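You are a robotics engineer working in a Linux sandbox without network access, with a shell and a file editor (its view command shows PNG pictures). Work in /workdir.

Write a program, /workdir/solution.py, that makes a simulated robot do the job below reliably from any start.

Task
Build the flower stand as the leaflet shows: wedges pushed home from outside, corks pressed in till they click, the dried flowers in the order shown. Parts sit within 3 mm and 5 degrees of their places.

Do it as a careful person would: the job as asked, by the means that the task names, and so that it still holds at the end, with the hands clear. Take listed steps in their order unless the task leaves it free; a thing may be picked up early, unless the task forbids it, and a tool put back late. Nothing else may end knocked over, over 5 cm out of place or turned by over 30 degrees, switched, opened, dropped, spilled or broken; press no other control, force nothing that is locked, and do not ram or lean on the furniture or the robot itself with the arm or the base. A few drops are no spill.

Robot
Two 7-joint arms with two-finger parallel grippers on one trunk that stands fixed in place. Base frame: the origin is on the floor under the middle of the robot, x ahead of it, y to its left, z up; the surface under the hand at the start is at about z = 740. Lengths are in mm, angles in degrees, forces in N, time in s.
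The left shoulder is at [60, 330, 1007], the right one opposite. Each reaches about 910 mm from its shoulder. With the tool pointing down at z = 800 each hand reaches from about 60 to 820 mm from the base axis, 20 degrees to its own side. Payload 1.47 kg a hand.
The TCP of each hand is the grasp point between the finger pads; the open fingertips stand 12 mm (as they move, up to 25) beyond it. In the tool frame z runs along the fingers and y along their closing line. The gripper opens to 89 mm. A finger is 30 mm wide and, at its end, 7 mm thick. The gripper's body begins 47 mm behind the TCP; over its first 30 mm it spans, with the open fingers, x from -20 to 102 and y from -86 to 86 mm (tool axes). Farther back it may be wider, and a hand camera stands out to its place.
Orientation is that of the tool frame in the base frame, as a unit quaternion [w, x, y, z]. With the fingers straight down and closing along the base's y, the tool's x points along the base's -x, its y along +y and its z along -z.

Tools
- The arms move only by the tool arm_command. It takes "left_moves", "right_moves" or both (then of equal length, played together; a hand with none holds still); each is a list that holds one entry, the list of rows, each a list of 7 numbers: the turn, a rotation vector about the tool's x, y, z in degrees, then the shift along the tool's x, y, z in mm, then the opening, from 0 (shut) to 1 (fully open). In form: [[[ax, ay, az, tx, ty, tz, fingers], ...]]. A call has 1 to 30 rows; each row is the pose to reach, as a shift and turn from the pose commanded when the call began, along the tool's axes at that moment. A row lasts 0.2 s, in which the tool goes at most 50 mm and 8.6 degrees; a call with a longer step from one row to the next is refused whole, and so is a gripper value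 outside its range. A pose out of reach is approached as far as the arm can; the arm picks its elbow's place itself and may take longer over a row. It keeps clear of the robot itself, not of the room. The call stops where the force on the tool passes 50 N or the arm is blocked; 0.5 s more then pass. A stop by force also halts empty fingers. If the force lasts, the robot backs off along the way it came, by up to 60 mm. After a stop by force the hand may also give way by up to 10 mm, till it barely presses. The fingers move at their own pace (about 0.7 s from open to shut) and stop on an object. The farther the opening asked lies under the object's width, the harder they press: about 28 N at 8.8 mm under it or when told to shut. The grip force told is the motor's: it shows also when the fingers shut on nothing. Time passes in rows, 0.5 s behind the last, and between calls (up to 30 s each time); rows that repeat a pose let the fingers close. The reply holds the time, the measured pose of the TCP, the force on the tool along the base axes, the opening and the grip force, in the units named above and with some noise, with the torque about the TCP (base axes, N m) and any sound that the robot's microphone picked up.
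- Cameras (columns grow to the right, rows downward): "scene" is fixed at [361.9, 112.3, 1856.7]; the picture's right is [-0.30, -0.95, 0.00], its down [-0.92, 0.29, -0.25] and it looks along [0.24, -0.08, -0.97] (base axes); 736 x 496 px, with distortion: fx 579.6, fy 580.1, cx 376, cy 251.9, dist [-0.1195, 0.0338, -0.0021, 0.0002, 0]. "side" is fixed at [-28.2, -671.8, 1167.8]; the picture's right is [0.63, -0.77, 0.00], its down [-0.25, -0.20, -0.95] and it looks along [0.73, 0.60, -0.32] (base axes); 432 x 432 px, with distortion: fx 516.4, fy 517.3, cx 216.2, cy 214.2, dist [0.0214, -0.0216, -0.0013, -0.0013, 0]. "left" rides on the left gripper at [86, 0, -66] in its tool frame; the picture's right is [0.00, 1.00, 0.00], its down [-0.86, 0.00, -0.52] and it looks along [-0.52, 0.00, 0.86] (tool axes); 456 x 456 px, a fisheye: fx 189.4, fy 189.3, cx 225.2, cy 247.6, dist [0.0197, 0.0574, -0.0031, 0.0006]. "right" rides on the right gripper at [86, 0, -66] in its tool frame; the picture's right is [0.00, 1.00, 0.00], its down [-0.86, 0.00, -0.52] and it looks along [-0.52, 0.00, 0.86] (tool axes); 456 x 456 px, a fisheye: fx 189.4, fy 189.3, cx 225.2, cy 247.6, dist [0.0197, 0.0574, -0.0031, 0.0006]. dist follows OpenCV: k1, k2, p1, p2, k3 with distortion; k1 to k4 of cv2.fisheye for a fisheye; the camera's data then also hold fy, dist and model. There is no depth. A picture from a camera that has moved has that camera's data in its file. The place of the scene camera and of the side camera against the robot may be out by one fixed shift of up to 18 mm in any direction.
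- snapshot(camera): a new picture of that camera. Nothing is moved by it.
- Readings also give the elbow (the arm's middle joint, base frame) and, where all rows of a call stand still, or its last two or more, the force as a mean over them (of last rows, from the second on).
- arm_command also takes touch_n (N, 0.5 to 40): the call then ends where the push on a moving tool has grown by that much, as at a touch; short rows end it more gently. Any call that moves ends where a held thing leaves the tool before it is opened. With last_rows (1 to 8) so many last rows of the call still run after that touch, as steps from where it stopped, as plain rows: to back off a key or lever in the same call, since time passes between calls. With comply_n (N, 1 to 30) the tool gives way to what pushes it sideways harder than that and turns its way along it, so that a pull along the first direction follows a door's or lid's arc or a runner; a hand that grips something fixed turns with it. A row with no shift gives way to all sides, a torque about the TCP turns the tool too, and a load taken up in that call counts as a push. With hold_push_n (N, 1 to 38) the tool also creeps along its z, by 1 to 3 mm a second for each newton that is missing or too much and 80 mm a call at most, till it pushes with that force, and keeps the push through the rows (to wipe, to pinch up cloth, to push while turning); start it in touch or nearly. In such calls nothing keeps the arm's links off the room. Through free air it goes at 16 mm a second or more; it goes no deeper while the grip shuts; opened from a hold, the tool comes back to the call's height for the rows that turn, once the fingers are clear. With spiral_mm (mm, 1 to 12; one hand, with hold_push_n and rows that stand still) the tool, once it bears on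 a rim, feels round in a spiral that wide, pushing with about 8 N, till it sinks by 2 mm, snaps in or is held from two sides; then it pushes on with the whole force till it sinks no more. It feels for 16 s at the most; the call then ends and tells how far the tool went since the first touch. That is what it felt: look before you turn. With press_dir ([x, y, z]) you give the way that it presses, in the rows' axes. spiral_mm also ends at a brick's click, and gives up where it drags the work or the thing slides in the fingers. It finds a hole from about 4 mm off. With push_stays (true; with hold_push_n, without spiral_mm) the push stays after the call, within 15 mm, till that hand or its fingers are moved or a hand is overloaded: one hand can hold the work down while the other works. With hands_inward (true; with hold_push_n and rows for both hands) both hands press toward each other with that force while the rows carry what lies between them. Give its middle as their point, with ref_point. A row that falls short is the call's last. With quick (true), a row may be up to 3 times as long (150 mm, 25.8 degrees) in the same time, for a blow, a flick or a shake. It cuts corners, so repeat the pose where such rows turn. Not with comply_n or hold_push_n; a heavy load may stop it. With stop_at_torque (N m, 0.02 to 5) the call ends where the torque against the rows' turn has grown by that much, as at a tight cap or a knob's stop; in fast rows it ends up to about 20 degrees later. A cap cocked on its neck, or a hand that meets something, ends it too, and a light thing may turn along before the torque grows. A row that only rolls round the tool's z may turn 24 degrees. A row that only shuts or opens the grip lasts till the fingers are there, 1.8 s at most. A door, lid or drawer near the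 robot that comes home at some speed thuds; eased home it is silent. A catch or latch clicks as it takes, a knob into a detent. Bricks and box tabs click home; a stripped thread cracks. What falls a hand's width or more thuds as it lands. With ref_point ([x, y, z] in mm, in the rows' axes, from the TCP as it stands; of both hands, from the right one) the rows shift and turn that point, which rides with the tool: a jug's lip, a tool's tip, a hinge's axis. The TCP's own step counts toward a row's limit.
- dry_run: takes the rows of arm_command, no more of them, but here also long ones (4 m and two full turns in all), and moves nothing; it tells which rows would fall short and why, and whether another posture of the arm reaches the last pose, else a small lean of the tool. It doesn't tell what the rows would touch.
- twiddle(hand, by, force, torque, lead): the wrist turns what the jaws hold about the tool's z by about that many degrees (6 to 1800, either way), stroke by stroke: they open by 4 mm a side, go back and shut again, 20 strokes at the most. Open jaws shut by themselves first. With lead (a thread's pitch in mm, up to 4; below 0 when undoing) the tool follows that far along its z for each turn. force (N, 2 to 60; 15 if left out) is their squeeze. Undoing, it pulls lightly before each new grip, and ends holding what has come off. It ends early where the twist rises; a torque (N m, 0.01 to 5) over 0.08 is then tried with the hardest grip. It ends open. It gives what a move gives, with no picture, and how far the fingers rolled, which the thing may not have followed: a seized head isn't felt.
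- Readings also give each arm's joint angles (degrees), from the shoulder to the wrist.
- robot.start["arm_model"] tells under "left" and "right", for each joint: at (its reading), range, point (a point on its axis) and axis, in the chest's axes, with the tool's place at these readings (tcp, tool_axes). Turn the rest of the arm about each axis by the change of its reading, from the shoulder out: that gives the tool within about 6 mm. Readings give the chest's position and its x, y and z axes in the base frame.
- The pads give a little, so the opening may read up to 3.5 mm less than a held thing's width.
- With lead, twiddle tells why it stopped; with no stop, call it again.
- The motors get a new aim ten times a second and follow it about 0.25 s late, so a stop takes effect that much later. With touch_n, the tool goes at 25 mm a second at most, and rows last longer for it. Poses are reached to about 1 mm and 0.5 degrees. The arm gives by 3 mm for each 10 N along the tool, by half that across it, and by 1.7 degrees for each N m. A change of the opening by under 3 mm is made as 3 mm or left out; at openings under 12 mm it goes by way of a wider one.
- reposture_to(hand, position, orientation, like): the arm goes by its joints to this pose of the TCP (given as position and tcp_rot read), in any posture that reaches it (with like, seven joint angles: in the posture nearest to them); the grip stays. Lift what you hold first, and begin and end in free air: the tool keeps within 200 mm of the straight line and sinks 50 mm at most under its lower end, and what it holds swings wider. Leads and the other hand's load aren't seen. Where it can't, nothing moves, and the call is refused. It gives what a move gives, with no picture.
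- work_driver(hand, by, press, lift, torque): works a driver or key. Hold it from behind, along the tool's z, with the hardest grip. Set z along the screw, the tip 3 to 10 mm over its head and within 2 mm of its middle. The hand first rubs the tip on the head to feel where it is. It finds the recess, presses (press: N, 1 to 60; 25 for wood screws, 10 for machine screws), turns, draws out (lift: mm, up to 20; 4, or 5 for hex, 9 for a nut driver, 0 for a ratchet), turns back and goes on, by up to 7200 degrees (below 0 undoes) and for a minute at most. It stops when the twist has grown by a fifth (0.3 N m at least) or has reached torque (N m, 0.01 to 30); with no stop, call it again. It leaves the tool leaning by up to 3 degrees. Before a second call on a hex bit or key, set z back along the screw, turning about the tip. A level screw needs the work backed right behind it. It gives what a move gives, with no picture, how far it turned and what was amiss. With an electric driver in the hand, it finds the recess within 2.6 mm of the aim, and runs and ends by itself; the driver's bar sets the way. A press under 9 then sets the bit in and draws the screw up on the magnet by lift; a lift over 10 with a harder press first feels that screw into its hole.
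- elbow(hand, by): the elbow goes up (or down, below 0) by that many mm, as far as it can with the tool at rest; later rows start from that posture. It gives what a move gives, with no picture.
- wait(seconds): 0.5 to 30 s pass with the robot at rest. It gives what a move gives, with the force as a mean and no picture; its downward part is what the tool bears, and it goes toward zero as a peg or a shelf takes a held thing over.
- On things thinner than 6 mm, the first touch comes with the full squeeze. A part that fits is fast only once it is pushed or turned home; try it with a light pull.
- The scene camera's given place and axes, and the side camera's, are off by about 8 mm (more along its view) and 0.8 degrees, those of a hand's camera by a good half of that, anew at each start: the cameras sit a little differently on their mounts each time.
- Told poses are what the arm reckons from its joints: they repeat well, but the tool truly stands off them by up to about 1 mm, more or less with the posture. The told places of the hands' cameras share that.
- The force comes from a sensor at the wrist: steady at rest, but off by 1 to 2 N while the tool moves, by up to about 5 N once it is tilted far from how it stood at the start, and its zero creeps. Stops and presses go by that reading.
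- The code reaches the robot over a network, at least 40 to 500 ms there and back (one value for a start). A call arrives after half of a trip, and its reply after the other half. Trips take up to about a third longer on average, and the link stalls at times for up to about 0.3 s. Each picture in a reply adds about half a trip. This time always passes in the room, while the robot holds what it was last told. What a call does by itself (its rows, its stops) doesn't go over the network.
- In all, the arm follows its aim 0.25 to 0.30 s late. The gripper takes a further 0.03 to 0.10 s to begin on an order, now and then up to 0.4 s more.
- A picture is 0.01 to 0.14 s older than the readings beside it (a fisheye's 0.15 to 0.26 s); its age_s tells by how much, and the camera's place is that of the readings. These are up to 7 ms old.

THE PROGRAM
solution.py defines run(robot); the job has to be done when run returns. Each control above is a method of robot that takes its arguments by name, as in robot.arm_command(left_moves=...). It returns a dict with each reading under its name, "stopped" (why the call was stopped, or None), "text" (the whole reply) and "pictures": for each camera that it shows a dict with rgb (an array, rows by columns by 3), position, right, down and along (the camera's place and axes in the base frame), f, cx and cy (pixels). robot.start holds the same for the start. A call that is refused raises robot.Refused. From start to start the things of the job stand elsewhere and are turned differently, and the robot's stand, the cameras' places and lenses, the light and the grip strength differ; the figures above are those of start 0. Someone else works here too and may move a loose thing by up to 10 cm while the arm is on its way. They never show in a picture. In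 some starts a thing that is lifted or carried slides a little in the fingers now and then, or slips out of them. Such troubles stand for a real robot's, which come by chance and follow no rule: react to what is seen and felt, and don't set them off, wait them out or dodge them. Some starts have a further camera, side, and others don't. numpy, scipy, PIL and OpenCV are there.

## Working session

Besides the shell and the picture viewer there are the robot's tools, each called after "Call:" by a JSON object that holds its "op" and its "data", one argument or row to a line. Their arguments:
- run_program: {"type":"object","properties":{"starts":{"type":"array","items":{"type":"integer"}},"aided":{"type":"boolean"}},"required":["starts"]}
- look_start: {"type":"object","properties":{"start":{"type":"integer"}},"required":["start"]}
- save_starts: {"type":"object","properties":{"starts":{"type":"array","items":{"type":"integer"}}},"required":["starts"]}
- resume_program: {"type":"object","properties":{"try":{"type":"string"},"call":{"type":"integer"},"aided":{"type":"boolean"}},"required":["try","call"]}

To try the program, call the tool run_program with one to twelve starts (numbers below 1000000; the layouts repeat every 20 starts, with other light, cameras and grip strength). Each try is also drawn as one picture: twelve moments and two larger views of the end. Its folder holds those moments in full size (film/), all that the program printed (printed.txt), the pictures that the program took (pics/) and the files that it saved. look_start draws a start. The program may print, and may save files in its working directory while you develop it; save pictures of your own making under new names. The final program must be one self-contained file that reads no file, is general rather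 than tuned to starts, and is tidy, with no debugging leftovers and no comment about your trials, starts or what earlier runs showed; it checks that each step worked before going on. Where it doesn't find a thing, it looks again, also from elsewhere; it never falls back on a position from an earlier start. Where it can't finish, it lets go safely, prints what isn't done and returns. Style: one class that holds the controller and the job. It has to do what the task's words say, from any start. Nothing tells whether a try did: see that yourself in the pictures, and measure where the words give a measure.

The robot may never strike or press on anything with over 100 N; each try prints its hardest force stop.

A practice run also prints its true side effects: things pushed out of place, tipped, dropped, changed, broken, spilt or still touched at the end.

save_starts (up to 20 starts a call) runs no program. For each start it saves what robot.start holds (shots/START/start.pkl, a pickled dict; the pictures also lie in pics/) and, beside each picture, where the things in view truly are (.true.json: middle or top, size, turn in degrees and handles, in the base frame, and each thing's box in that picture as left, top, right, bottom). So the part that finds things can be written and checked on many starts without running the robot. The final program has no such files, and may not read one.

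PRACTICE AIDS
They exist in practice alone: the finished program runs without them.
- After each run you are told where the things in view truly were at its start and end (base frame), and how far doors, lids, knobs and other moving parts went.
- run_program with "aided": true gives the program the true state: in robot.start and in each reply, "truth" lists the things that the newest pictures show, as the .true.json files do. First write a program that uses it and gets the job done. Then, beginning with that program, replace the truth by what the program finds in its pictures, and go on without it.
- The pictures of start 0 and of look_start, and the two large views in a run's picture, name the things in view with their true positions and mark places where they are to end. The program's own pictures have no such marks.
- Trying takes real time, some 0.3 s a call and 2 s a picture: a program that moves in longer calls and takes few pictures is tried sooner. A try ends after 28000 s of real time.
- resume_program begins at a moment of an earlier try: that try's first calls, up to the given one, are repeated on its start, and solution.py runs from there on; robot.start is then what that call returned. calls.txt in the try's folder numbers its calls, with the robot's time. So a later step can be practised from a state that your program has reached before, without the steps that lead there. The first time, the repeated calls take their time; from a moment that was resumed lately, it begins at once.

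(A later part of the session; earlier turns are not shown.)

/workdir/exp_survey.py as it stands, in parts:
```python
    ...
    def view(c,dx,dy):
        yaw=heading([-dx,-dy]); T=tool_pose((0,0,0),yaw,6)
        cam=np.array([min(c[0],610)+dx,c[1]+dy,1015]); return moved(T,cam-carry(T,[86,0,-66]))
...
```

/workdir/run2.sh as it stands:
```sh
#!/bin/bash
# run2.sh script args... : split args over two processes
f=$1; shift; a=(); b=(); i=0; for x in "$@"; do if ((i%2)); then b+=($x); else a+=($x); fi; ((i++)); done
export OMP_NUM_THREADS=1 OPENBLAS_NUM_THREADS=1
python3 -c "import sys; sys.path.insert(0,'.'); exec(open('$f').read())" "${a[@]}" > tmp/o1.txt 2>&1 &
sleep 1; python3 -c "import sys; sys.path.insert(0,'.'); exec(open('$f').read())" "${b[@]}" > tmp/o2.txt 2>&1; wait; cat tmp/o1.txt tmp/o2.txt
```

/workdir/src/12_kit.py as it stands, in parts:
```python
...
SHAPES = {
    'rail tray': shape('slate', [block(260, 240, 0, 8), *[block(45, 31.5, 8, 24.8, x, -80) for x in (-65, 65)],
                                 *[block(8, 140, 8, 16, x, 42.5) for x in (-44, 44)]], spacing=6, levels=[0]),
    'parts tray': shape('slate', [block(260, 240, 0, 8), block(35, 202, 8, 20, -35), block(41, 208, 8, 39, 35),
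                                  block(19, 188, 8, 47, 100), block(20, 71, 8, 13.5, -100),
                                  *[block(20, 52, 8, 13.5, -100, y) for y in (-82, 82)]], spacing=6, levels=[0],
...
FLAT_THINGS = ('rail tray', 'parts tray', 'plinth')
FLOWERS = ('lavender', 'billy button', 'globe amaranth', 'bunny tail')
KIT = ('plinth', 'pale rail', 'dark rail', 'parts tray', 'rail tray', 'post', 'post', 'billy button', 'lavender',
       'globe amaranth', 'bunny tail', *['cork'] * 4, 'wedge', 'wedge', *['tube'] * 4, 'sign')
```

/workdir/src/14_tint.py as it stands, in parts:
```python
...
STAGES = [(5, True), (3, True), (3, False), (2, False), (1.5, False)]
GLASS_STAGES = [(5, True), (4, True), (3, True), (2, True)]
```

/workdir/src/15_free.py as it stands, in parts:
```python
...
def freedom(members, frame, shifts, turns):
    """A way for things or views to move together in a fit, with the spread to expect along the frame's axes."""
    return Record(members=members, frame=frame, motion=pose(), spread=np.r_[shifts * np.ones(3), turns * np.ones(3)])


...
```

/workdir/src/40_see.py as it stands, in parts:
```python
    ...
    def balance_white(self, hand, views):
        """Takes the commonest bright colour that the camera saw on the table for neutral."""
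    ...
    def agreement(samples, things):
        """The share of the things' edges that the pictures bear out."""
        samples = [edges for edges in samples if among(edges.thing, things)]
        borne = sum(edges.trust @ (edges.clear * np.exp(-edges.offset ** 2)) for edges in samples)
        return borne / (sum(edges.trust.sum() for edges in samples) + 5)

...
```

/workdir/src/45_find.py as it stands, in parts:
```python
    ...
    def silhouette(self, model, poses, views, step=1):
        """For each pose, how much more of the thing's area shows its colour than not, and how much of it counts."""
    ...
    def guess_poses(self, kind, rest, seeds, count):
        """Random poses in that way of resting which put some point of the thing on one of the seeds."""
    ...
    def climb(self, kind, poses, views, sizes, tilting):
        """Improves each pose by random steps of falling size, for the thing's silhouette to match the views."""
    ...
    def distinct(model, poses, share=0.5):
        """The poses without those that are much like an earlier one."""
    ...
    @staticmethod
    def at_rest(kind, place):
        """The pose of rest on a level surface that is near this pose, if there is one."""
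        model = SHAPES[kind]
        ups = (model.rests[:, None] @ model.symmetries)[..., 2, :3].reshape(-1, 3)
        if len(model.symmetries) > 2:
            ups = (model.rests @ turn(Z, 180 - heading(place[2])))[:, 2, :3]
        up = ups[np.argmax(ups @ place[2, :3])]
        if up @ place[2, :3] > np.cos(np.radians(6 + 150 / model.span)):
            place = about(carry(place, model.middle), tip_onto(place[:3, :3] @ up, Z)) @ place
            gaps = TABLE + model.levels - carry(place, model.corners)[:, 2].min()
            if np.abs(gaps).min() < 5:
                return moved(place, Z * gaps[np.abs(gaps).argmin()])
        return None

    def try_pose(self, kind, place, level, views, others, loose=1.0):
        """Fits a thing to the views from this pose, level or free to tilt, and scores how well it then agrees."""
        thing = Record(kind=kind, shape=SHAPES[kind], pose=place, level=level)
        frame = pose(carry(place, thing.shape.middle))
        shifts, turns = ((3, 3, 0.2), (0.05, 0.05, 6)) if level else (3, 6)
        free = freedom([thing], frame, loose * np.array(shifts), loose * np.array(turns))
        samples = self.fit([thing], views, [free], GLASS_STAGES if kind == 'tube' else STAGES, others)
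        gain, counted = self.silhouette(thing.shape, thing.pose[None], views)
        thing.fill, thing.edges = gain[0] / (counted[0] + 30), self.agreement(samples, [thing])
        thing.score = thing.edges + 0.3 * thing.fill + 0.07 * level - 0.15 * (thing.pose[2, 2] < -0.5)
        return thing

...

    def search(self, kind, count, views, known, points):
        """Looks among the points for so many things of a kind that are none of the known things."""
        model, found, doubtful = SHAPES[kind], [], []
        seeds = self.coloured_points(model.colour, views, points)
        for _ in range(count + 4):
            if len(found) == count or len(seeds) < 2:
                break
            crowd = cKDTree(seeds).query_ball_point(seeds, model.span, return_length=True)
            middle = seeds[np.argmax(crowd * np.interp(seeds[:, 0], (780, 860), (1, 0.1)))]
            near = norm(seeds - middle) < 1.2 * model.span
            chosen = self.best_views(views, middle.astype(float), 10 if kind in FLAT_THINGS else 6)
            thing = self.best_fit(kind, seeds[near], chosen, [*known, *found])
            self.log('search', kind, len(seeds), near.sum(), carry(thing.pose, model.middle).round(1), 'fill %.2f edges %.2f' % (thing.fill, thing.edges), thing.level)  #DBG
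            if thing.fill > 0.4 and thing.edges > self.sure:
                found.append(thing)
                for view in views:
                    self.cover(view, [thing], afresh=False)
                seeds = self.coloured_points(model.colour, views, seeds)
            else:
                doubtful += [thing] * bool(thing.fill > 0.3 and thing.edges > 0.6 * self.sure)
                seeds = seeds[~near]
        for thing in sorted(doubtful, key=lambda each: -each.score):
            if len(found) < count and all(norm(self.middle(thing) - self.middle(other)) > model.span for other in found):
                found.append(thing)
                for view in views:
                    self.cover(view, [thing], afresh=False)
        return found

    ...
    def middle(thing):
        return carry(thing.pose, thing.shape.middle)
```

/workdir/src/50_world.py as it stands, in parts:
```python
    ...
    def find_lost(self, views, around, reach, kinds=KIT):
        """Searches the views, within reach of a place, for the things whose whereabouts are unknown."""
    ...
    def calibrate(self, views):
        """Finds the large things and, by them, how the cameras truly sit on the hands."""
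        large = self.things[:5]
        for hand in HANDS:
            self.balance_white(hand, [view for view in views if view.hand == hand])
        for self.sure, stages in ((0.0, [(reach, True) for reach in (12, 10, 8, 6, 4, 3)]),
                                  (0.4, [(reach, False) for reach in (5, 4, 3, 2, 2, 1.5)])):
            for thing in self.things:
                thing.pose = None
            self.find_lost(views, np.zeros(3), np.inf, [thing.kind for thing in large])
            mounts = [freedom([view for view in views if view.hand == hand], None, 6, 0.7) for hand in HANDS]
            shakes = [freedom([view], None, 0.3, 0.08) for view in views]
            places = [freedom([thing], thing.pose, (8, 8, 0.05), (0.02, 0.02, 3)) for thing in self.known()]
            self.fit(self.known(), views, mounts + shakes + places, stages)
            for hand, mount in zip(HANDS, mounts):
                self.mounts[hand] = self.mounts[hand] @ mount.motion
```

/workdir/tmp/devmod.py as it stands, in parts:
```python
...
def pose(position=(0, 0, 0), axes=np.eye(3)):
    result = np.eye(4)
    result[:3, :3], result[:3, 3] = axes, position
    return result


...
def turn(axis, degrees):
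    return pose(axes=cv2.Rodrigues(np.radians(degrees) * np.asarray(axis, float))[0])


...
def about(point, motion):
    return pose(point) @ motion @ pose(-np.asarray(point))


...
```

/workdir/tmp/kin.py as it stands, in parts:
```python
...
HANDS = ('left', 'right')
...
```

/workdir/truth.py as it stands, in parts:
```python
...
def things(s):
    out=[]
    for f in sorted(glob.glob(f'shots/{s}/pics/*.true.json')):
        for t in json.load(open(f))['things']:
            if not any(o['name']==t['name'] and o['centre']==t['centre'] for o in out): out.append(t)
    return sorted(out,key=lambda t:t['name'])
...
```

```bash
cd /workdir; cat dev.py exp_kin.py truth.py; cat exp_phys.py | head -250
```

```text
import sys,pickle,time,glob,types,numpy as np,cv2
sys.path.insert(0,'/workdir')
from cam import tile,grid
def load(mods,meths,extra=''):
    src=''.join(open(f'/workdir/src/{m}.py').read() for m in mods)+extra+'\nclass D:\n    def tool(self,hand):\n        return pose(self.state[hand+"_position"],Rotation.from_quat(self.state[hand+"_tcp_rot"],scalar_first=True).as_matrix())\n'+''.join(open(f'/workdir/src/{m}.py').read() for m in meths)
    open('/workdir/tmp/devmod.py','w').write(src); sys.path.insert(0,'/workdir/tmp'); import devmod; return devmod
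def ortho(d,v,T,z,w,h,res):
    gx=(np.arange(int(w/res))+.5)*res-w/2; gy=h/2-(np.arange(int(h/res))+.5)*res
    P=T[:3,3]+gx[None,:,None]*T[:3,0]+gy[:,None,None]*T[:3,1]+z*T[:3,2]
    return cv2.remap(v.lens['rgb'],d.project(v,P),None,cv2.INTER_CUBIC)[...,::-1].copy()
def overlay(d,v,samples,scale=2,crop=None,size=None):
    im=v.lens['rgb'][...,::-1]; o=np.zeros(2)
    if crop is not None:
        c,r=crop; o=np.array(c)-r; scale=size/(2*r)
        M=np.array([[scale,0,-o[0]*scale],[0,scale,-o[1]*scale]]); im=cv2.warpAffine(im,M,(size,size),flags=cv2.INTER_CUBIC)
    else: im=cv2.warpAffine(im,np.array([[scale,0,0],[0,scale,0]],float),(int(456*scale),)*2,flags=cv2.INTER_CUBIC)
    for e in samples:
        if e.view is v:
            T=e.thing.pose; uv=(d.project(v,e.thing.shape.edges.points[e.chosen]@T[:3,:3].T+T[:3,3])-o)*scale
            ok=(abs(e.offset)<0.8)&(e.clear>.3) if hasattr(e,'offset') else np.ones(len(uv),bool)
            for p,g in zip(uv,ok): cv2.circle(im,(int(p[0]*16),int(p[1]*16)),12,(0,255,0) if g else (0,0,255),-1,cv2.LINE_AA,4)
    return im
JOINT_LIMITS = np.array([[-170, -110, -170, 24, -170, -85, -169], [170, 110, 170, 168, 170, 170, 169]])
EASY_JOINTS = np.array([[-120, -60, -70, 42, -95, 10, -150], [120, 75, 70, 150, 95, 130, 150]])
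JOINT_WEIGHTS = np.array([0, 0, 1.2, 0, 0.5, 0, 0.02]) * 1e-4

class B:
    def __init__(self, robot):
        self.robot=robot; self.state=robot.start
        self.arms={h:self.read_arm(h) for h in HANDS}
    def tool(self,hand):
        return pose(self.state[hand+'_position'],Rotation.from_quat(self.state[hand+'_tcp_rot'],scalar_first=True).as_matrix())
import json,glob,pickle
def things(s):
    out=[]
    for f in sorted(glob.glob(f'shots/{s}/pics/*.true.json')):
        for t in json.load(open(f))['things']:
            if not any(o['name']==t['name'] and o['centre']==t['centre'] for o in out): out.append(t)
    return sorted(out,key=lambda t:t['name'])
if __name__=='__main__':
    import collections
    by=collections.defaultdict(list)
    for s in range(20):
        for t in things(s): by[t['name']].append((s,t))
    for n in by:
        print('==',n,by[n][0][1]['size'], len(by[n]))
        if 'stem' in n and 'lav' not in n: continue
        if n=='dark rail': continue
        last=None; line=''
        for s,t in by[n]:
            if s!=last: line+=('\n' if n in('wedge','glass tube','stepped post') or s%3==0 else ' | ')+f'{s}:'; last=s
            c=t['centre']; line+=f" ({c[0]:.0f},{c[1]:.0f},{c[2]:.0f} y{t['yaw']:.0f} t{t['tilt']})"
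        print(line)
    for s in range(20):
        d=pickle.load(open(f'shots/{s}/start.pkl','rb'))
        print(s,list(d['pictures']),d['left_position'],d['right_position'],d['chest position'], round(d['pictures']['left']['f']),round(d['pictures']['right']['f']),d['pictures']['left']['rgb'].shape[:2],d['pictures']['left']['model'])

import json,time
class E(B):
    def __init__(self, robot):
        B.__init__(self, robot); self.aim={h:self.tool(h) for h in HANDS}; self.open={h:1. for h in HANDS}; self.f=open('log.txt','w'); self.shots=[]; self.n=0; self.times=[]
    def log(self,*a): print(*a,file=self.f,flush=True)
    def call(self,name,**kw):
        self.n+=1
        t=time.time(); t0=self.state['time']; self.state=getattr(self.robot,name)(**kw); self.times.append((name,round(self.state['time']-t0,1),round(time.time()-t,1))); return self.state
    def rep(self,h,tag):
        s=self.state; T=self.tool(h)
        self.log('%3d %-14s t%.0f'%(self.n,tag,s['time']),h[0],'p',np.round(T[:3,3],1),'err',np.round((T-self.aim[h])[:3,3],1),np.round(turn_between(self.aim[h],T),1),'F',s[h+'_wrist_force'],'w',s[h+'_grip_width'],s[h+'_finger_force'],(s['stopped'] or '')[16:],{k:v for k,v in s.items() if k not in self.known and 'mean' not in k and 'allow' not in k and 'stopped' not in k} or '')
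    def go(self,h,goal,tag='',g=None,n=None,still=1,**kw):
        a=self.aim[h]
        if g is not None: self.open[h]=g
        n=n or int(max(1,np.ceil(norm(turn_between(a,goal))/8),np.ceil(norm((goal-a)[:3,3])/40)))
        self.call('arm_command',**{h+'_moves':self.rows(h,goal,n,still,self.open[h])},**kw)
        if tag: self.rep(h,tag)
        if self.state['stopped'] or 'hold_push_n' in kw: 
            F=np.array(self.state[h+'_wrist_force']); self.aim[h]=moved(self.tool(h),-F*[.2,.2,.55])
    def by(self,h,d,tag='',**kw): self.go(h,moved(self.aim[h],d),tag,**kw)
    def grip(self,h,w,tag='grip'): self.go(h,self.aim[h],tag,g=w/89,still=0)
    def jump(self,h,goal):
        q,s=self.postures(h,[goal]); x=Rotation.from_matrix(goal[:3,:3]).as_quat(scalar_first=True)
        if not np.isfinite(s[0]): self.log('unreachable',goal[:3,3])
        self.call('reposture_to',hand=h,position=goal[:3,3].tolist(),orientation=x.tolist(),like=q[0].tolist()); self.aim[h]=goal
    def over(self,h,goal,z=960):
        def top(T):
            for zz in range(int(z),int(T[2,3]),-10):
                U=moved(T,[0,0,zz-T[2,3]])
                if self.postures(h,[U])[1][0]<20: return U
            return T
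        U=top(self.aim[h])
        if U is not self.aim[h]: self.go(h,U,still=0)
        self.jump(h,top(goal))
    def look(self,*cams):
        out=[]
        for c in cams:
            self.n+=1; t=time.time(); o=self.robot.snapshot(camera=c); self.times.append((c,0,round(time.time()-t,1))); self.shots.append((c,o['pictures'][c],{k:v for k,v in self.state.items() if k!='pictures'},o.get('truth'))); out+=flat(o.get('truth'))
        for t in out: self.truth.setdefault(t['name'],[])
        for n in set(t['name'] for t in out):
            for t in out:
                if t['name']==n:
                    self.truth[n]=[o for o in self.truth[n] if norm(np.subtract(o['centre'],t['centre']))>8]+[t]
        return out
    def show(self,name,*cams):
        seen=set()
        for t in self.look(*cams):
            if t['name']==name and str(t['centre']) not in seen:
                seen.add(str(t['centre'])); self.log('      truth',name,t['centre'],t['yaw'],t['tilt'],'rel',np.round(carry(inverse(self.P()),t['centre']),1))
    def P(self):
        t=self.truth['stand plinth'][-1]; return pose([*t['centre'][:2],0])@turn(Z,t['yaw'])
    def T(self,name,near=None):
        c=self.truth[name]; t=c[-1] if near is None else min(c,key=lambda t:norm(np.subtract(t['centre'][:2],near)))
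        return pose(t['centre'])@turn(Z,t['yaw'])
    def best(self,h,goals):
        s=self.postures(h,goals)[1]; return int(np.argmin(s))
    def pair(self,h,picks,places):
        s=self.postures(h,picks)[1][:,None]+self.postures(h,places)[1][None]; i,j=np.unravel_index(np.argmin(s),s.shape); return picks[i],places[j]
def flat(tr):
    tr=tr['things'] if isinstance(tr,dict) and 'things' in tr else tr
    if isinstance(tr,dict): tr=[t for v in tr.values() for t in (v['things'] if isinstance(v,dict) else v)]
    return tr or []
def tip(w): return 12+55*np.sqrt(1-((w/2-8.98)/55)**2)-42.04
def down(T,x,y,ztip,yaw,w,lean=0):
    p=carry(T,[x,y,0]); return tool_pose([p[0],p[1],ztip],heading(T[:2,0])+yaw,lean)@shift(z=-tip(w))
def run(robot):
    import pickle,traceback
    e=E(robot); e.known=set(robot.start)|{'stopped','text','truth'}; e.truth={}
    for t in flat(robot.start['truth']):
        e.truth.setdefault(t['name'],[])
        if not any(o['centre']==t['centre'] for o in e.truth[t['name']]): e.truth[t['name']].append(t)
    try: job(e)
    except Exception: e.log(traceback.format_exc())
    e.log(e.times)
    pickle.dump(e.shots,open('shots.pkl','wb'))

def push(e,h,tag,fs,**kw):
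    for f in fs: e.go(h,e.aim[h],tag+' push%d'%f,hold_push_n=f,still=4,**kw)
def pull(e,h,by=8):
    a=e.tool(h); e.go(h,moved(a,[0,0,by]),'pull',n=2,still=2); e.go(h,a,'back',n=2,still=1)
def job(e):
    (jobA if norm(np.array(STARTS)-e.state['left_position']).min()<1 else jobB)(e)
def jobA(e):
    h='left'
    e.jump('right',tool_pose([380,-330,1080],180-40))
    for k,near in enumerate([(601,281),(739,157)]):
        S=e.T('stepped post',near); P=e.P(); zb=S[2,3]-54
        pick,place=e.pair(h,[down(S,0,0,zb+80,a,16) for a in (90,-90)],[down(P,104*(1-2*k),18,746+80,a,16) for a in (-90,)])
        e.open[h]=.45; e.over(h,pick); e.go(h,pick,'post at'); e.grip(h,0); e.over(h,place,950)
        e.go(h,moved(place,[0,0,20])); e.look(h); d=e.T('stepped post',place[:2,3])[:3,3]-place[:3,3]; d[2]=0
        if norm(d)<4: place=moved(place,-d)
        e.go(h,moved(place,[0,0,-2]),'post touch',touch_n=5,n=5)
        if e.tool(h)[2,3]-place[2,3]>4: e.go(h,e.aim[h],'spiral',hold_push_n=6,spiral_mm=3,still=1)
        if k==0:
            a=e.tool(h); goal=pose([525,-85,a[2,3]])@turn(Z,96)@pose(axes=a[:3,:3]); e.go(h,goal,'drag',n=14,still=2)
        else: push(e,h,'post',(10,)); pull(e,h); push(e,h,'post',(30,)); pull(e,h)
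        e.grip(h,40); e.by(h,[0,0,100]); e.show('stepped post',h)
    for name,z in (('dark rail',782),('pale rail',820)):
        S=e.T(name); P=e.P()
        pick,place=e.pair(h,[down(S,0,0,757.5,a,48) for a in (0,180)],[down(P,0,18,z+1.5,a,48) for a in (0,180)])
        e.open[h]=.72; e.over(h,pick); e.go(h,pick,'rail at'); e.grip(h,0); e.over(h,place,930)
        e.go(h,moved(place,[0,0,858-z]),'hover'); e.show(name,h); d=e.T(name)[:3,3]-place[:3,3]; d[2]=0
        if norm(d)<4: place=moved(place,-d)
        e.go(h,moved(place,[0,0,-3]),'touch',touch_n=6,n=8)
        for _ in range(2):
            if e.tool(h)[2,3]-place[2,3]>4: e.go(h,e.aim[h],'spiral',hold_push_n=10,spiral_mm=3,still=1)
        push(e,h,name,(20,)); pull(e,h,6)
        e.grip(h,64); e.by(h,[0,0,100]); e.show(name,h)
    e.over(h,tool_pose([380,330,1080],180+40),1080)
    h='right'
    for k,near in enumerate([(500,-188),(457,-296)]):
        S=e.T('wedge',near); P=e.P(); zb=S[2,3]-10; s=1-2*k
        W=P@shift(s*107,18,0)@turn(Z,180*k); opts=[(down(S,23,0,zb+9.5,a,6),down(W,23,0,830+9.5,a,6)) for a in (0,180)]
        pick,place=min(opts,key=lambda o:e.postures(h,o)[1].sum()); out=W[:3,0]
        e.open[h]=.25; e.over(h,pick,930); e.go(h,pick,'wedge at'); e.grip(h,0); e.over(h,moved(place,out*28),930)
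        e.go(h,moved(place,out*28+Z*1),'wedge hover'); e.show('wedge',h); d=carry(inverse(W),e.T('wedge',place[:2,3])[:3,3])
        if abs(d[1])<4: e.by(h,-W[:3,1]*d[1])
        for _ in range(3): e.by(h,-out*10,'wedge in',touch_n=3,n=2,still=1)
        e.show('wedge',h)
        e.grip(h,22); e.by(h,[0,0,30]); e.open[h]=.7; e.look(h); P=e.P(); W=P@shift(s*107,18,0)@turn(Z,180*k)
        pin=min([down(W,9,0,842,a,32) for a in (90,-90)],key=lambda o:e.postures(h,[o])[1][0])
        e.go(h,moved(pin,[0,0,30])); e.go(h,pin,'pinch at')
        for w in (36,30,0): e.grip(h,w,'pinch%d'%w)
        e.grip(h,50); e.by(h,[0,0,60]); e.show('wedge',h)
def jobB(e):
    h='right'; e.jump('left',tool_pose([380,330,1080],180+40))
    S=pose(e.T('glass tube',(529,-336))[:3,3]); zb=S[2,3]-46; H=pose(e.T('slate sign')[:3,3]+[135,-28,0])
    pick=down(S,0,0,zb+72,90,25); place=down(H,0,0,748+72,35,25)
    e.open[h]=.5; e.over(h,pick); e.go(h,pick,'tube at'); e.grip(h,0); e.over(h,place,960); e.go(h,moved(place,[0,0,55])); e.go(h,moved(place,[0,0,-3]),'touch',touch_n=5,n=6)
    e.grip(h,42); e.by(h,[0,0,70]); e.show('glass tube',h); H=pose(e.T('glass tube',H[:2,3])[:3,3]); top=H[2,3]+46
    S=pose(e.T('slate sign')[:3,3]+[65,28,0]); pick=down(S,0,0,763,90,30); place=down(H,0,0,top+1,35,30)
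    e.open[h]=.52; e.over(h,pick,930); e.go(h,moved(pick,[0,0,20])); e.look(h); e.go(h,moved(pick,[0,0,-8]),'cork at',touch_n=3,n=4); e.by(h,[0,0,3]); e.grip(h,0); e.look(h); e.over(h,place,930)
    e.go(h,moved(place,[0,0,18]),'hover'); e.look(h); e.go(h,moved(place,[0,0,-3]),'touch',touch_n=4,n=5); e.look(h); push(e,h,'held cork',(8,)); e.go(h,e.tool(h))
    e.grip(h,46); e.by(h,[0,0,25]); e.look(h); e.grip(h,0); e.by(h,[0,0,-25],'touch top',touch_n=3,n=5)
    push(e,h,'cork',(8,14,20,26,32,38))
    e.go(h,moved(e.tool(h),[0,0,50]),g=.35); e.look(h)
    name='billy button stem'; S=pose(e.T(name)[:3,3])
    pick=down(S,0,0,835,180,3,-55)@shift(z=9); place=down(H,0,0,835,180,3,-55)@shift(z=9)
    e.over(h,pick@shift(z=-50),980); e.go(h,pick@shift(z=-50)); e.look(h); e.go(h,pick,'stem at'); e.grip(h,0); e.look(h)
    e.by(h,[0,0,115]); e.show(name,h); e.go(h,moved(place,[0,0,115]),'hover'); e.show(name,h); e.go(h,moved(place,[0,0,42]),'down',touch_n=2,n=8); e.show(name,h)
    e.grip(h,30); e.go(h,e.aim[h]@shift(z=-60)); e.show(name,h)
    P=e.P(); S=e.T('slate sign')
    pick,place=min([(down(S,0,0,764,a,4),down(P,0,-38,770,a,4)) for a in (0,180)],key=lambda o:e.postures(h,o)[1].sum())
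    e.open[h]=.25; e.over(h,pick,980); e.go(h,pick,'sign at'); e.grip(h,0); e.over(h,place,940)
    e.go(h,moved(place,[0,0,12]),'hover'); e.show('slate sign',h); d=e.T('slate sign')[:3,3]-place[:3,3]; d[2]=0
    if norm(d)<4: place=moved(place,-d)
    e.go(h,moved(place,[0,0,-8]),'touch',touch_n=4,n=5)
    if e.tool(h)[2,3]-place[2,3]>4: e.go(h,e.aim[h],'spiral',hold_push_n=6,spiral_mm=3,still=1)
    push(e,h,'sign',(10,20)); pull(e,h,4)
    e.grip(h,22); e.by(h,[0,0,80]); e.show('slate sign',h)
STARTS=[[364.9, 142.0, 1133.0], [366.4, 138.1, 1110.5], [372.5, 119.4, 1070.9]]
```

View /workdir/start0/pics/000_scene.png

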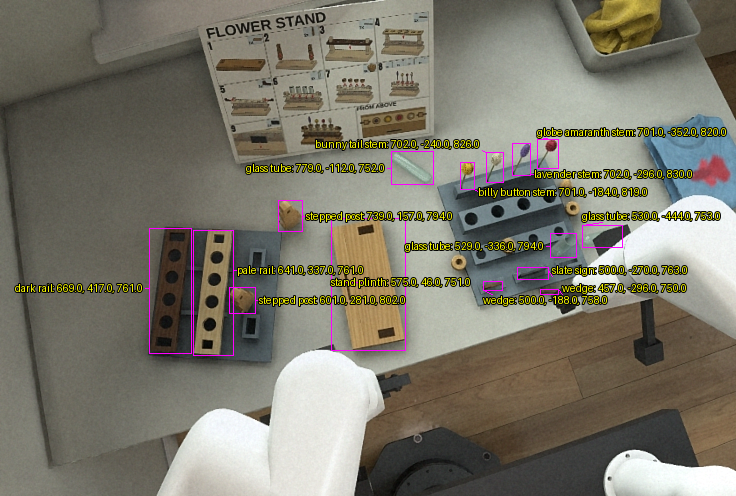

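```bash
cd /workdir; python3 - <<'E'
import truth
for s in range(20):
    T=truth.things(s); f=lambda n:[t for t in T if t['name']==n]
    g=lambda t,y=True:"(%.0f,%.0f,%.0f%s%s)"%(*t['centre'],' y%.0f'%t['yaw'] if y else '',' t%d'%t['tilt'] if t['tilt']>2 else '')
    print(s,'P',g(f('stand plinth')[0]),'R',g(f('pale rail')[0]),'S',g(f('slate sign')[0]),'po',*[g(t) for t in f('stepped post')],'w',*[g(t) for t in f('wedge')],'tu',*[g(t,t['tilt']>2) for t in f('glass tube')], 'other',set(t['name'] for t in T)-{'stand plinth','pale rail','dark rail','slate sign','stepped post','wedge','glass tube','lavender stem','billy button stem','bunny tail stem','globe amaranth stem'} or '')
E
ls shots/0 shots/0/pics; ls tmp | head -80
```

```text
0 P (575,46,751 y174) R (641,337,761 y-19) S (500,-270,763 y-90) po (601,281,802 y-136) (739,157,794 y-156) w (500,-188,758 y90) (457,-296,750 y78) tu (779,-112,752 y127 t90) (458,-356,786) (529,-336,794) (530,-444,753 y178 t90) other 
1 P (657,78,751 y172) R (569,367,761 y7) S (500,-220,763 y-90) po (520,154,748 y-27 t90) (578,268,802 y123) w (594,-178,758 y-75) (630,-357,750 y36) tu (657,-85,786) (555,-409,752 y177 t90) (635,-248,794) (458,-177,786) other 
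2 P (610,-82,751 y-173) R (628,285,761 y0) S (550,-320,763 y-90) po (547,112,794 y-162) (601,184,802 y82) w (505,-387,750 y53) (576,-374,758 y-99) tu (649,-241,794) (685,-292,794) (648,-359,794) (675,-455,786) other 
3 P (622,-47,751 y-3) R (592,228,761 y7) S (500,-370,763 y-90) po (628,161,802 y160) (528,67,794 y131) w (453,-269,745 y59 t109) (466,-316,757 y162 t25) tu (698,-237,786) (521,-288,794) (535,-348,794) (660,-489,794) other 
4 P (662,113,751 y70) R (558,396,761 y-2) S (500,-170,763 y-90) po (566,317,802 y175) (735,327,794 y8) w (452,-179,754 y-11 t13) (595,-298,756 y77 t19) tu (635,-86,794) (635,-142,794) (596,-215,794) (635,-254,794) other 
5 P (567,72,751 y30) R (658,379,761 y11) S (500,-220,763 y-90) po (551,257,802 y118) (667,313,802 y-10) w (747,-160,750 y138) (591,-359,743 y-21 t90) tu (679,-409,753 y180 t90) (736,-408,753 y-176 t90) (729,-87,786) (635,-304,794) other 
6 P (643,23,751 y58) R (656,320,761 y-1) S (500,-270,763 y-90) po (461,222,794 y103) (649,267,802 y-81) w (462,-184,756 y169 t19) (667,-318,758 y77) tu (455,-397,786) (743,-237,786) (473,-341,794) (518,-403,786) other 
7 P (678,122,751 y38) R (604,406,761 y-3) S (493,-167,763 y-86) po (596,316,802 y9) (813,334,748 y14 t90) w (516,-141,758 y83) (522,-286,758 y81) tu (598,-230,794) (493,17,753 y-1 t90) (745,-220,786) (461,-95,794) other 
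8 P (569,44,751 y-154) R (563,373,761 y1) S (500,-220,763 y-90) po (488,258,802 y151) (542,253,802 y-179) w (461,-182,755 y167 t18) (501,-358,743 y-159 t90) tu (592,-110,794) (722,-88,786) (549,-86,786) (744,-306,786) other 
9 P (561,39,751 y108) R (559,319,761 y3) S (500,-270,763 y-90) po (723,205,794 y5) (590,218,802 y-93) w (673,-300,758 y89) (455,-391,743 y109 t90) tu (482,-101,753 y13 t90) (699,-104,753 y-15 t90) (596,-178,794) (659,-405,786) other 
10 P (681,54,751 y111) R (612,359,761 y-6) S (550,-220,763 y-90) po (536,256,802 y-70) (614,273,802 y-73) w (568,-157,758 y63) (711,-352,750 y-155) tu (522,-134,794) (685,-192,794) (685,-248,794) (791,-349,786) other 
11 P (673,59,751 y-161) R (601,371,761 y7) S (500,-220,763 y-90) po (718,206,794 y-122) (638,270,802 y147) w (458,-159,755 y23 t16) (455,-317,754 y-32 t15) tu (691,-51,753 y178 t90) (635,-192,794) (598,-292,794) (577,-352,786) other 
12 P (661,-113,751 y167) R (614,202,761 y3) S (500,-370,763 y-90) po (626,-4,760 y79 t78) (528,0,748 y166 t90) w (449,-356,743 y-55 t90) (446,-489,743 y61 t90) tu (742,-362,786) (752,-552,753 y-160 t90) (625,-189,763 y122 t71) (536,-504,786) other 
13 P (642,-78,751 y52) R (598,229,761 y-2) S (500,-370,763 y-90) po (531,151,803 y-92) (703,168,802 y117) w (528,-303,758 y74) (456,-504,750 y-8) tu (612,-547,752 y-4 t90) (739,-236,786) (720,-187,752 y177 t90) (528,-204,753 y-169 t90) other 
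14 P (612,89,751 y87) R (581,386,761 y-7) S (500,-220,763 y-90) po (539,336,802 y81) (691,190,748 y135 t90) w (459,-284,755 y29 t17) (466,-354,750 y143) tu (599,-185,794) (532,-181,794) (560,-354,786) (635,-304,794) other 
15 P (625,178,751 y160) R (592,417,761 y2) S (500,-170,763 y-90) po (488,341,802 y167) (714,334,802 y143) w (614,-30,743 y26 t90) (460,-283,743 y90 t90) tu (457,-227,786) (589,-353,753 y-4 t90) (457,-175,786) (704,-303,786) other 
16 P (574,-19,751 y-160) R (630,302,761 y-15) S (500,-270,763 y-90) po (594,216,802 y108) (715,197,802 y74) w (461,-198,755 y-144 t20) (456,-173,747 y-31 t98) tu (723,-402,786) (550,-454,753 y-179 t90) (690,-442,753 y-179 t90) (743,-317,786) other 
17 P (651,73,751 y17) R (650,340,761 y0) S (550,-220,763 y-90) po (857,254,748 y-1 t90) (670,261,802 y159) w (706,-92,750 y175) (574,-237,758 y-94) tu (601,-88,786) (540,-85,786) (791,-344,786) (667,-397,752 y-4 t90) other 
18 P (712,25,751 y115) R (576,310,761 y-1) S (500,-270,763 y-90) po (462,223,802 y81) (811,228,758 y-86 t99) w (494,-132,754 y-79 t13) (454,-325,754 y21 t14) tu (598,-198,794) (522,-190,794) (635,-298,794) (497,-453,753 y0 t90) other 
19 P (656,94,751 y166) R (625,351,761 y-12) S (500,-170,763 y-90) po (622,292,802 y21) (733,258,802 y-176) w (451,-166,743 y-69 t90) (497,-219,758 y167) tu (595,-282,794) (635,-142,794) (635,-198,794) (744,-293,786) other 
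shots/0:
pics
start.pkl

shots/0/pics:
000_left.json
000_left.png
000_left.true.json
000_right.json
000_right.png
000_right.true.json
000_scene.json
000_scene.png
000_scene.true.json
000_side.json
000_side.png
000_side.true.json
a.png
acc.pkl
b.png
base.py
c.png
cl.py
col.pkl
col.py
cork.py
det.py
det0.txt
det1.txt
det12.txt
det14.txt
det15.txt
det16.txt
det17.txt
det18.txt
det3.txt
det5.txt
det7.txt
det9.txt
devmod.py
ev.py
geo.py
geo2.py
geo3.py
kin.py
leaf.py
log.txt
mockphys.py
o1.txt
o2.txt
p.pkl
shots.pkl
t.py
v1.py
v2.py
v3.py
v4.py
v5.py
v6.py
v7.py
```

```bash
cd /workdir; python3 - <<'E'
import cv2,numpy as np
ims=[]
for s in range(20):
    im=cv2.imread(f'shots/{s}/pics/000_scene.png')
    im=cv2.resize(im,(490,330)); cv2.putText(im,str(s),(5,25),0,.9,(0,0,255),2); ims.append(im)
cv2.imwrite('tmp/all20.png',np.vstack([np.hstack(ims[i:i+4]) for i in range(0,20,4)]))
E
```

```text
(no output)
```

View /workdir/tmp/all20.png

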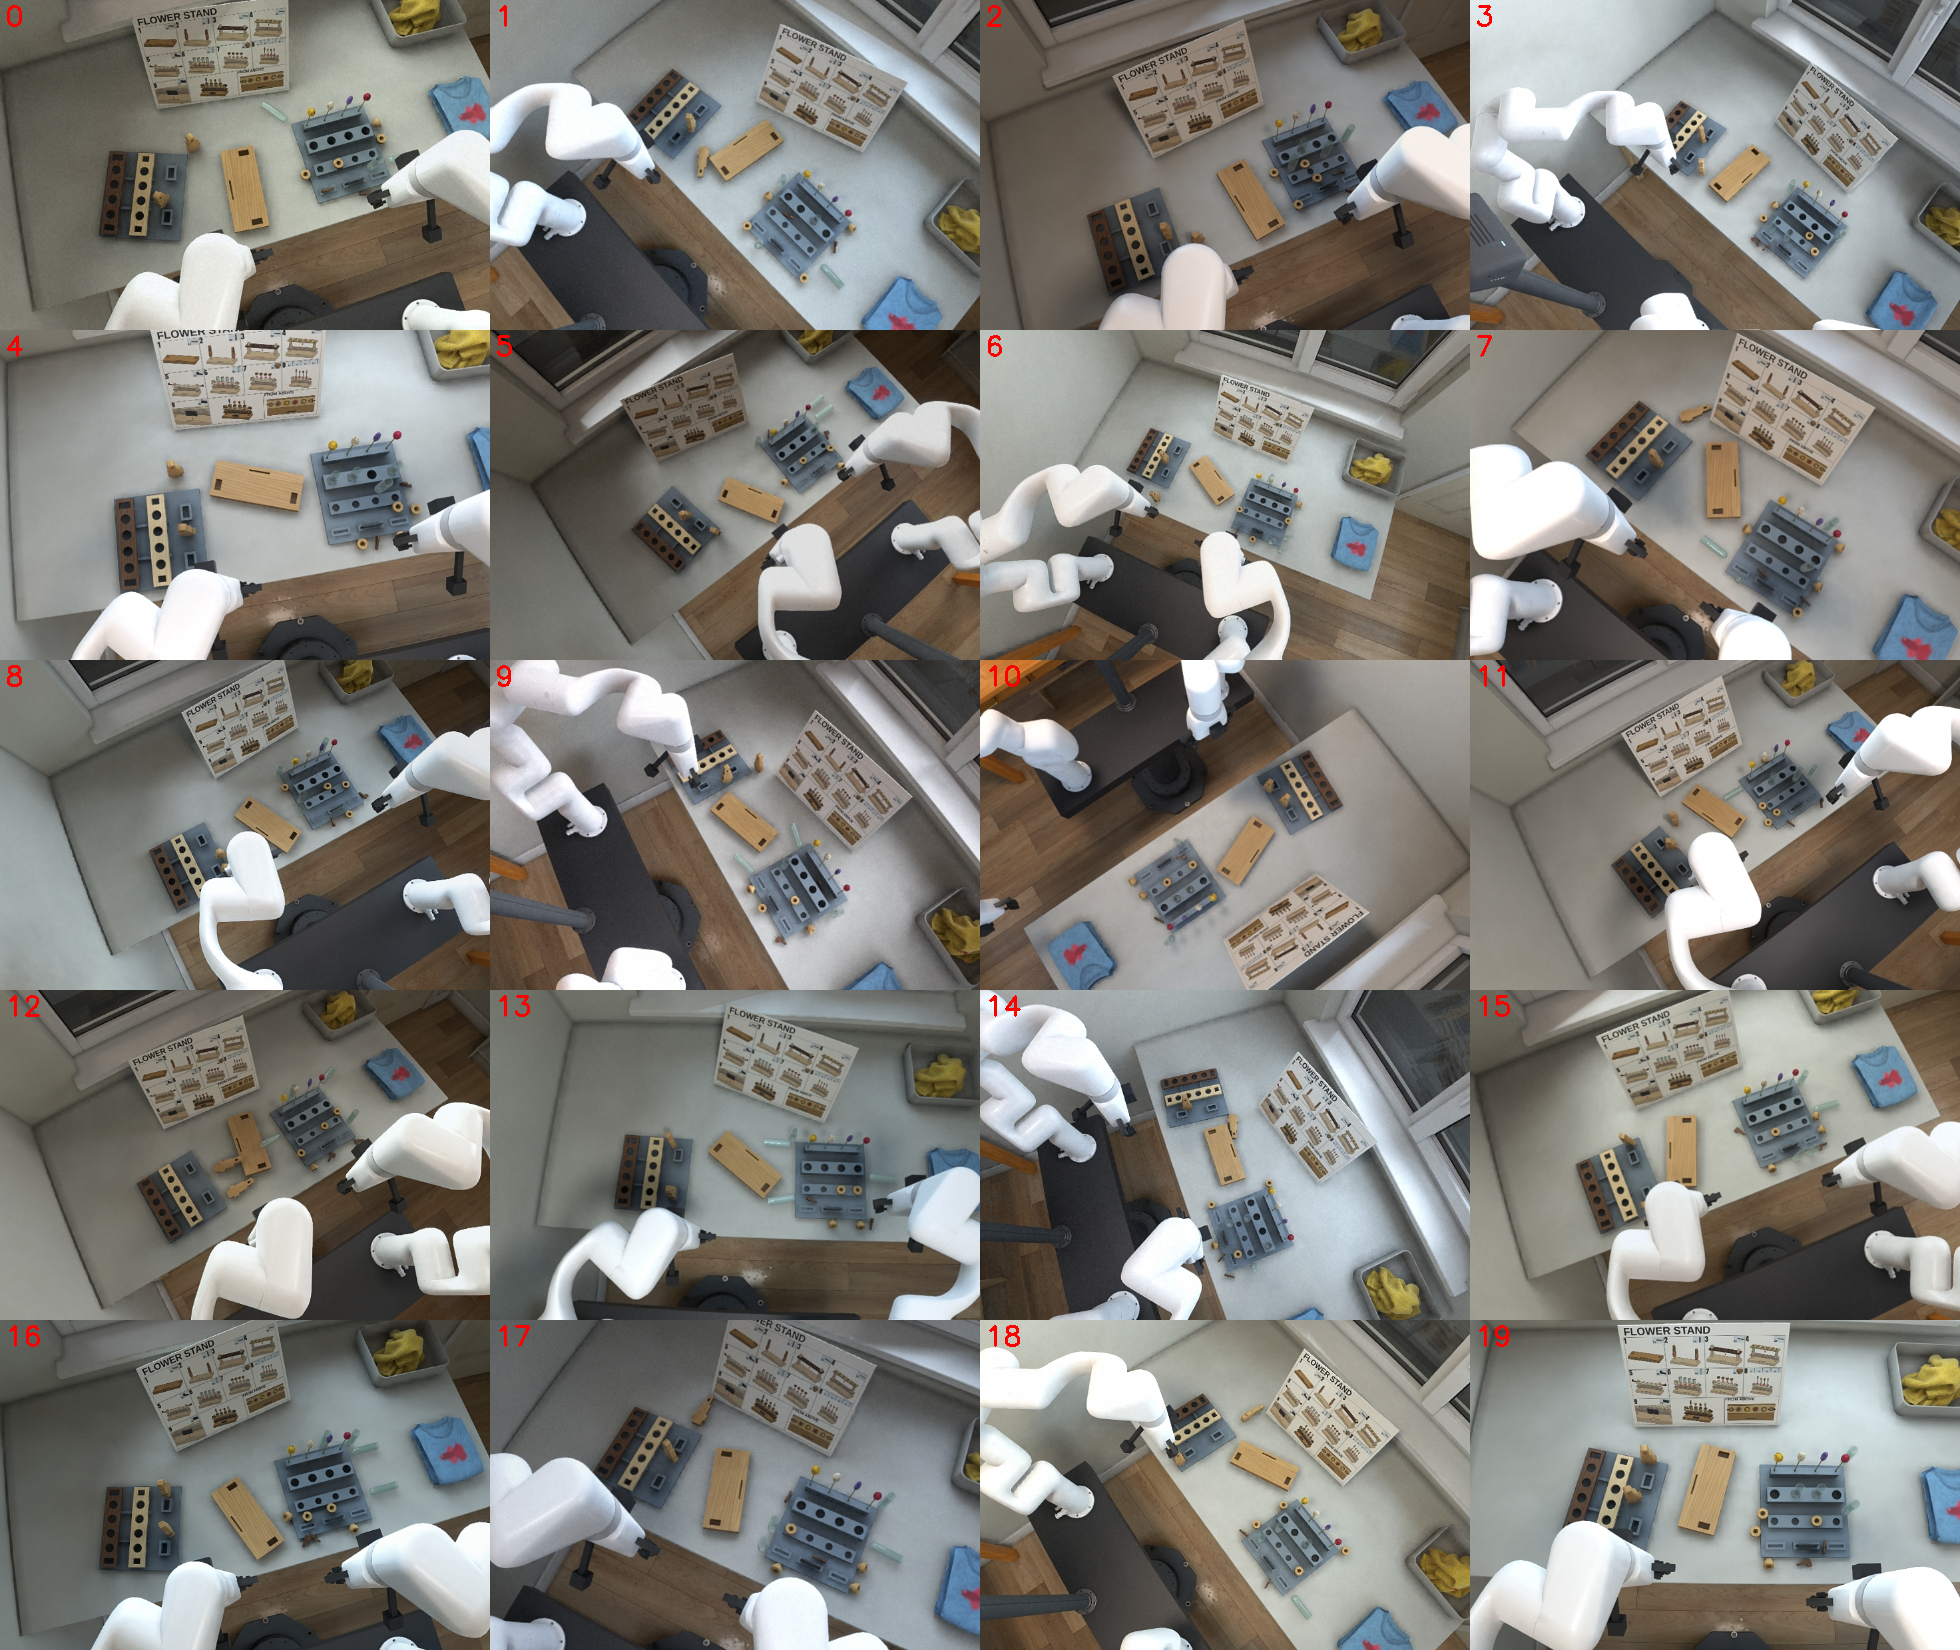

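```bash
cd /workdir; python3 - <<'E'
import re
p='src/45_find.py'; s=open(p).read()
a=s.index("    def try_pose("); b=s.index("    def search(")
s=s[:a]+'''    def try_pose(self, kind, place, level, views, others):
        """Fits a thing to the views from this pose, level or free to tilt, and scores how well it then agrees."""
        thing = Record(kind=kind, shape=SHAPES[kind], pose=place, level=level)
        shifts, turns = ((4, 4, 0.1), (0.03, 0.03, 6)) if level else (3, 6)
        free = freedom([thing], pose(self.middle(thing)), shifts, turns)
        stages = GLASS_STAGES if kind == 'tube' else WIDE_STAGES + STAGES if kind in LARGE_THINGS else STAGES
        samples = self.fit([thing], views, [free], stages, others)
        gain, counted = self.silhouette(thing.shape, thing.pose[None], views)
        thing.fill, thing.edges = gain[0] / (counted[0] + 30), self.agreement(samples, [thing])
        thing.score = thing.edges + 0.3 * thing.fill + 0.07 * level - 0.15 * (thing.pose[2, 2] < -0.5)
        return thing

    def best_fit(self, kind, seeds, views, others):
        """The pose in which a thing of that kind best accounts for the coloured points."""
        model, flat, poses = SHAPES[kind], kind in FLAT_THINGS, []
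        for rest in model.rests:
            guesses = self.guess_poses(kind, rest, seeds, 300)
            poses += list(guesses[np.argsort(-self.silhouette(model, guesses, views, 3)[0])[:4]])
        poses, gains = self.climb(kind, np.array(poses), views, (0.35, 0.25, 0.2, 0.12), False)
        poses = self.distinct(model, poses[gains >= gains[0] - 0.5 * abs(gains[0])])[:6]
        if kind in LARGE_THINGS:
            poses, gains = self.climb(kind, poses[:2], views, (0.25, 0.2, 0.15, 0.1, 0.1, 0.07, 0.05), False)
            place = self.at_rest(kind, poses[0], 12)
            fits = [self.try_pose(kind, poses[0] if place is None else place, place is not None, views, others)]
            fits += [self.try_pose(kind, fits[0].pose @ turn(Z, angle), True, views, others)
                     for angle in ((90, 180, 270) if 'tray' in kind else (180,) * flat)]
            if flat or fits[0].edges > self.sure:
                return max(fits, key=lambda thing: thing.score)
        poses = self.distinct(model, [*poses, *[poses[0] @ about(model.middle, turn(axis, 180)) for axis in (X, Y, Z)]])
        poses, gains = self.climb(kind, poses, views, (0.2, 0.12, 0.08, 0.05), False)
        tilted, more = self.climb(kind, poses[:3], views, (0.25, 0.2, 0.15, 0.1, 0.07, 0.05), True)
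        poses, gains, fits = np.r_[poses, tilted], np.r_[gains, more], []
        for place in self.distinct(model, poses[gains >= gains.max() - 0.25 * abs(gains.max())], 0.25)[:8]:
            fits.append(self.try_pose(kind, place, False, views, others))
            place = self.at_rest(kind, fits[-1].pose, 5)
            if place is not None:
                fits.append(self.try_pose(kind, place, True, views, others))
        return max(fits, key=lambda thing: thing.score)

'''+s[b:]
s=s.replace("def at_rest(kind, place):","def at_rest(kind, place, within):").replace("if np.abs(gaps).min() < 5:","if np.abs(gaps).min() < within:")
open(p,'w').write(s)
p='src/14_tint.py'; s=open(p).read()
s+="WIDE_STAGES = [(reach, True) for reach in (14, 12, 10, 7)]\n"; open(p,'w').write(s)
p='src/12_kit.py'; s=open(p).read()
s=s.replace("FLOWERS = (","LARGE_THINGS = ('plinth', 'pale rail', 'dark rail', 'parts tray', 'rail tray')\nFLOWERS = (").replace("KIT = ('plinth', 'pale rail', 'dark rail', 'parts tray', 'rail tray', 'post'","KIT = (*LARGE_THINGS, 'post'")
open(p,'w').write(s)
p='src/50_world.py'; s=open(p).read()
a=s.index("        large = self.things[:5]"); 
s=s[:a]+'''        for hand in HANDS:
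            self.balance_white(hand, [view for view in views if view.hand == hand])
        for self.sure, kinds, stages in ((0.0, LARGE_THINGS[:3], [(reach, True) for reach in (12, 10, 8, 6, 4, 3)]),
                                         (0.4, LARGE_THINGS, [(reach, False) for reach in (5, 4, 3, 2, 2, 1.5)])):
            for thing in self.things:
                thing.pose = None
            self.find_lost(views, np.zeros(3), np.inf, kinds)
'''+s[s.index("            mounts = [freedom("):]
open(p,'w').write(s)
E
./run2.sh tmp/det.py 0 1 3 5 7 9 12 14 15 16 17 18; head -14 tmp/det0.txt
```

```text
0: 4.6s 7.5s | dark rail e27.3 y0 t0(+0)L | rail tray e31.2 y0 t0(+0)L | billy button e1.9 y0 t0(-1)L | bunny tail e1.7 y0 t2(+1)F | wedge e637.8 y-20 t90(+90)F | wedge e617.1 y75 t89(+89)F
3: 4.5s 6.8s | rail tray e48.4 y180 t0(+0)L | billy button e1.8 y0 t0(-1)L | lavender e1.6 y0 t0(-1)L | globe amaranth e1.7 y0 t0(-1)L | bunny tail e2.1 y0 t1(+0)F | wedge e2.1 y0 t90(-19)L | wedge LOST
7: 4.6s 9.1s | billy button e1.8 y0 t0(-1)L
12: 4.5s 8.8s | dark rail e2.1 y-0 t0(+0)L | rail tray e14.4 y0 t0(+0)L
15: 4.4s 9.1s | rail tray e49.8 y180 t0(+0)L | billy button e1.8 y0 t0(-1)L | globe amaranth e1.8 y0 t0(-1)L | wedge LOST
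17: 4.5s 7.9s | billy button e2.1 y0 t2(+1)F
1: 4.6s 9.1s | rail tray LOST | billy button LOST | lavender e1.7 y0 t0(-1)L | wedge LOST
5: 4.3s 8.6s | billy button e1.9 y0 t0(-1)L | globe amaranth e1.7 y0 t1(+0)F
9: 6.1s 13.9s | pale rail LOST | rail tray LOST | billy button e1.8 y0 t0(-1)L | lavender e1.8 y0 t0(-1)L | globe amaranth e1.6 y0 t0(-1)L | bunny tail LOST | cork LOST | wedge e2.7 y-1 t18(+18)L
14: 5.1s 6.9s | billy button e2.0 y0 t0(-1)L
16: 4.7s 10.0s | rail tray e37.8 y180 t0(+0)L | billy button LOST | wedge e0.7 y0 t92(-6)F | wedge LOST
18: 5.3s 6.8s | globe amaranth e1.6 y0 t0(-1)L | bunny tail e2.7 y0 t2(+1)F | wedge e1.4 y1 t18(+5)L | wedge e1.4 y-1 t18(+4)L
search plinth 256 170 [573.3  46.4 751.4] fill 0.91 edges 0.52 True
search pale rail 158 130 [643.3 341.8 761. ] fill 0.72 edges 0.40 True
search dark rail 130 130 [657.2 438.6 745. ] fill 0.43 edges 0.22 True
search plinth 257 177 [575.3  45.8 750.8] fill 0.99 edges 0.86 True
search pale rail 165 129 [641.1 338.  760.9] fill 0.74 edges 0.73 True
search dark rail 127 127 [643.9 426.9 761. ] fill 0.50 edges 0.43 True
search parts tray 387 278 [ 600.3 -269.8  763.4] fill 0.80 edges 0.52 True
search rail tray 159 159 [630.5 307.  752.4] fill 0.42 edges 0.29 True
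search post 318 73 [738.9 157.4 794. ] fill 0.95 edges 0.63 True
search post 245 62 [600.6 281.5 802. ] fill 0.94 edges 0.56 True
search billy button 23 23 [ 702.8 -184.   879. ] fill 0.37 edges 0.50 True
search lavender 22 22 [ 702.4 -295.4  890. ] fill 0.91 edges 0.52 True
search globe amaranth 25 25 [ 702.  -351.4  879.5] fill 0.73 edges 0.56 True
search bunny tail 34 31 [ 702.8 -239.4  884.8] fill 0.77 edges 0.55 False
```

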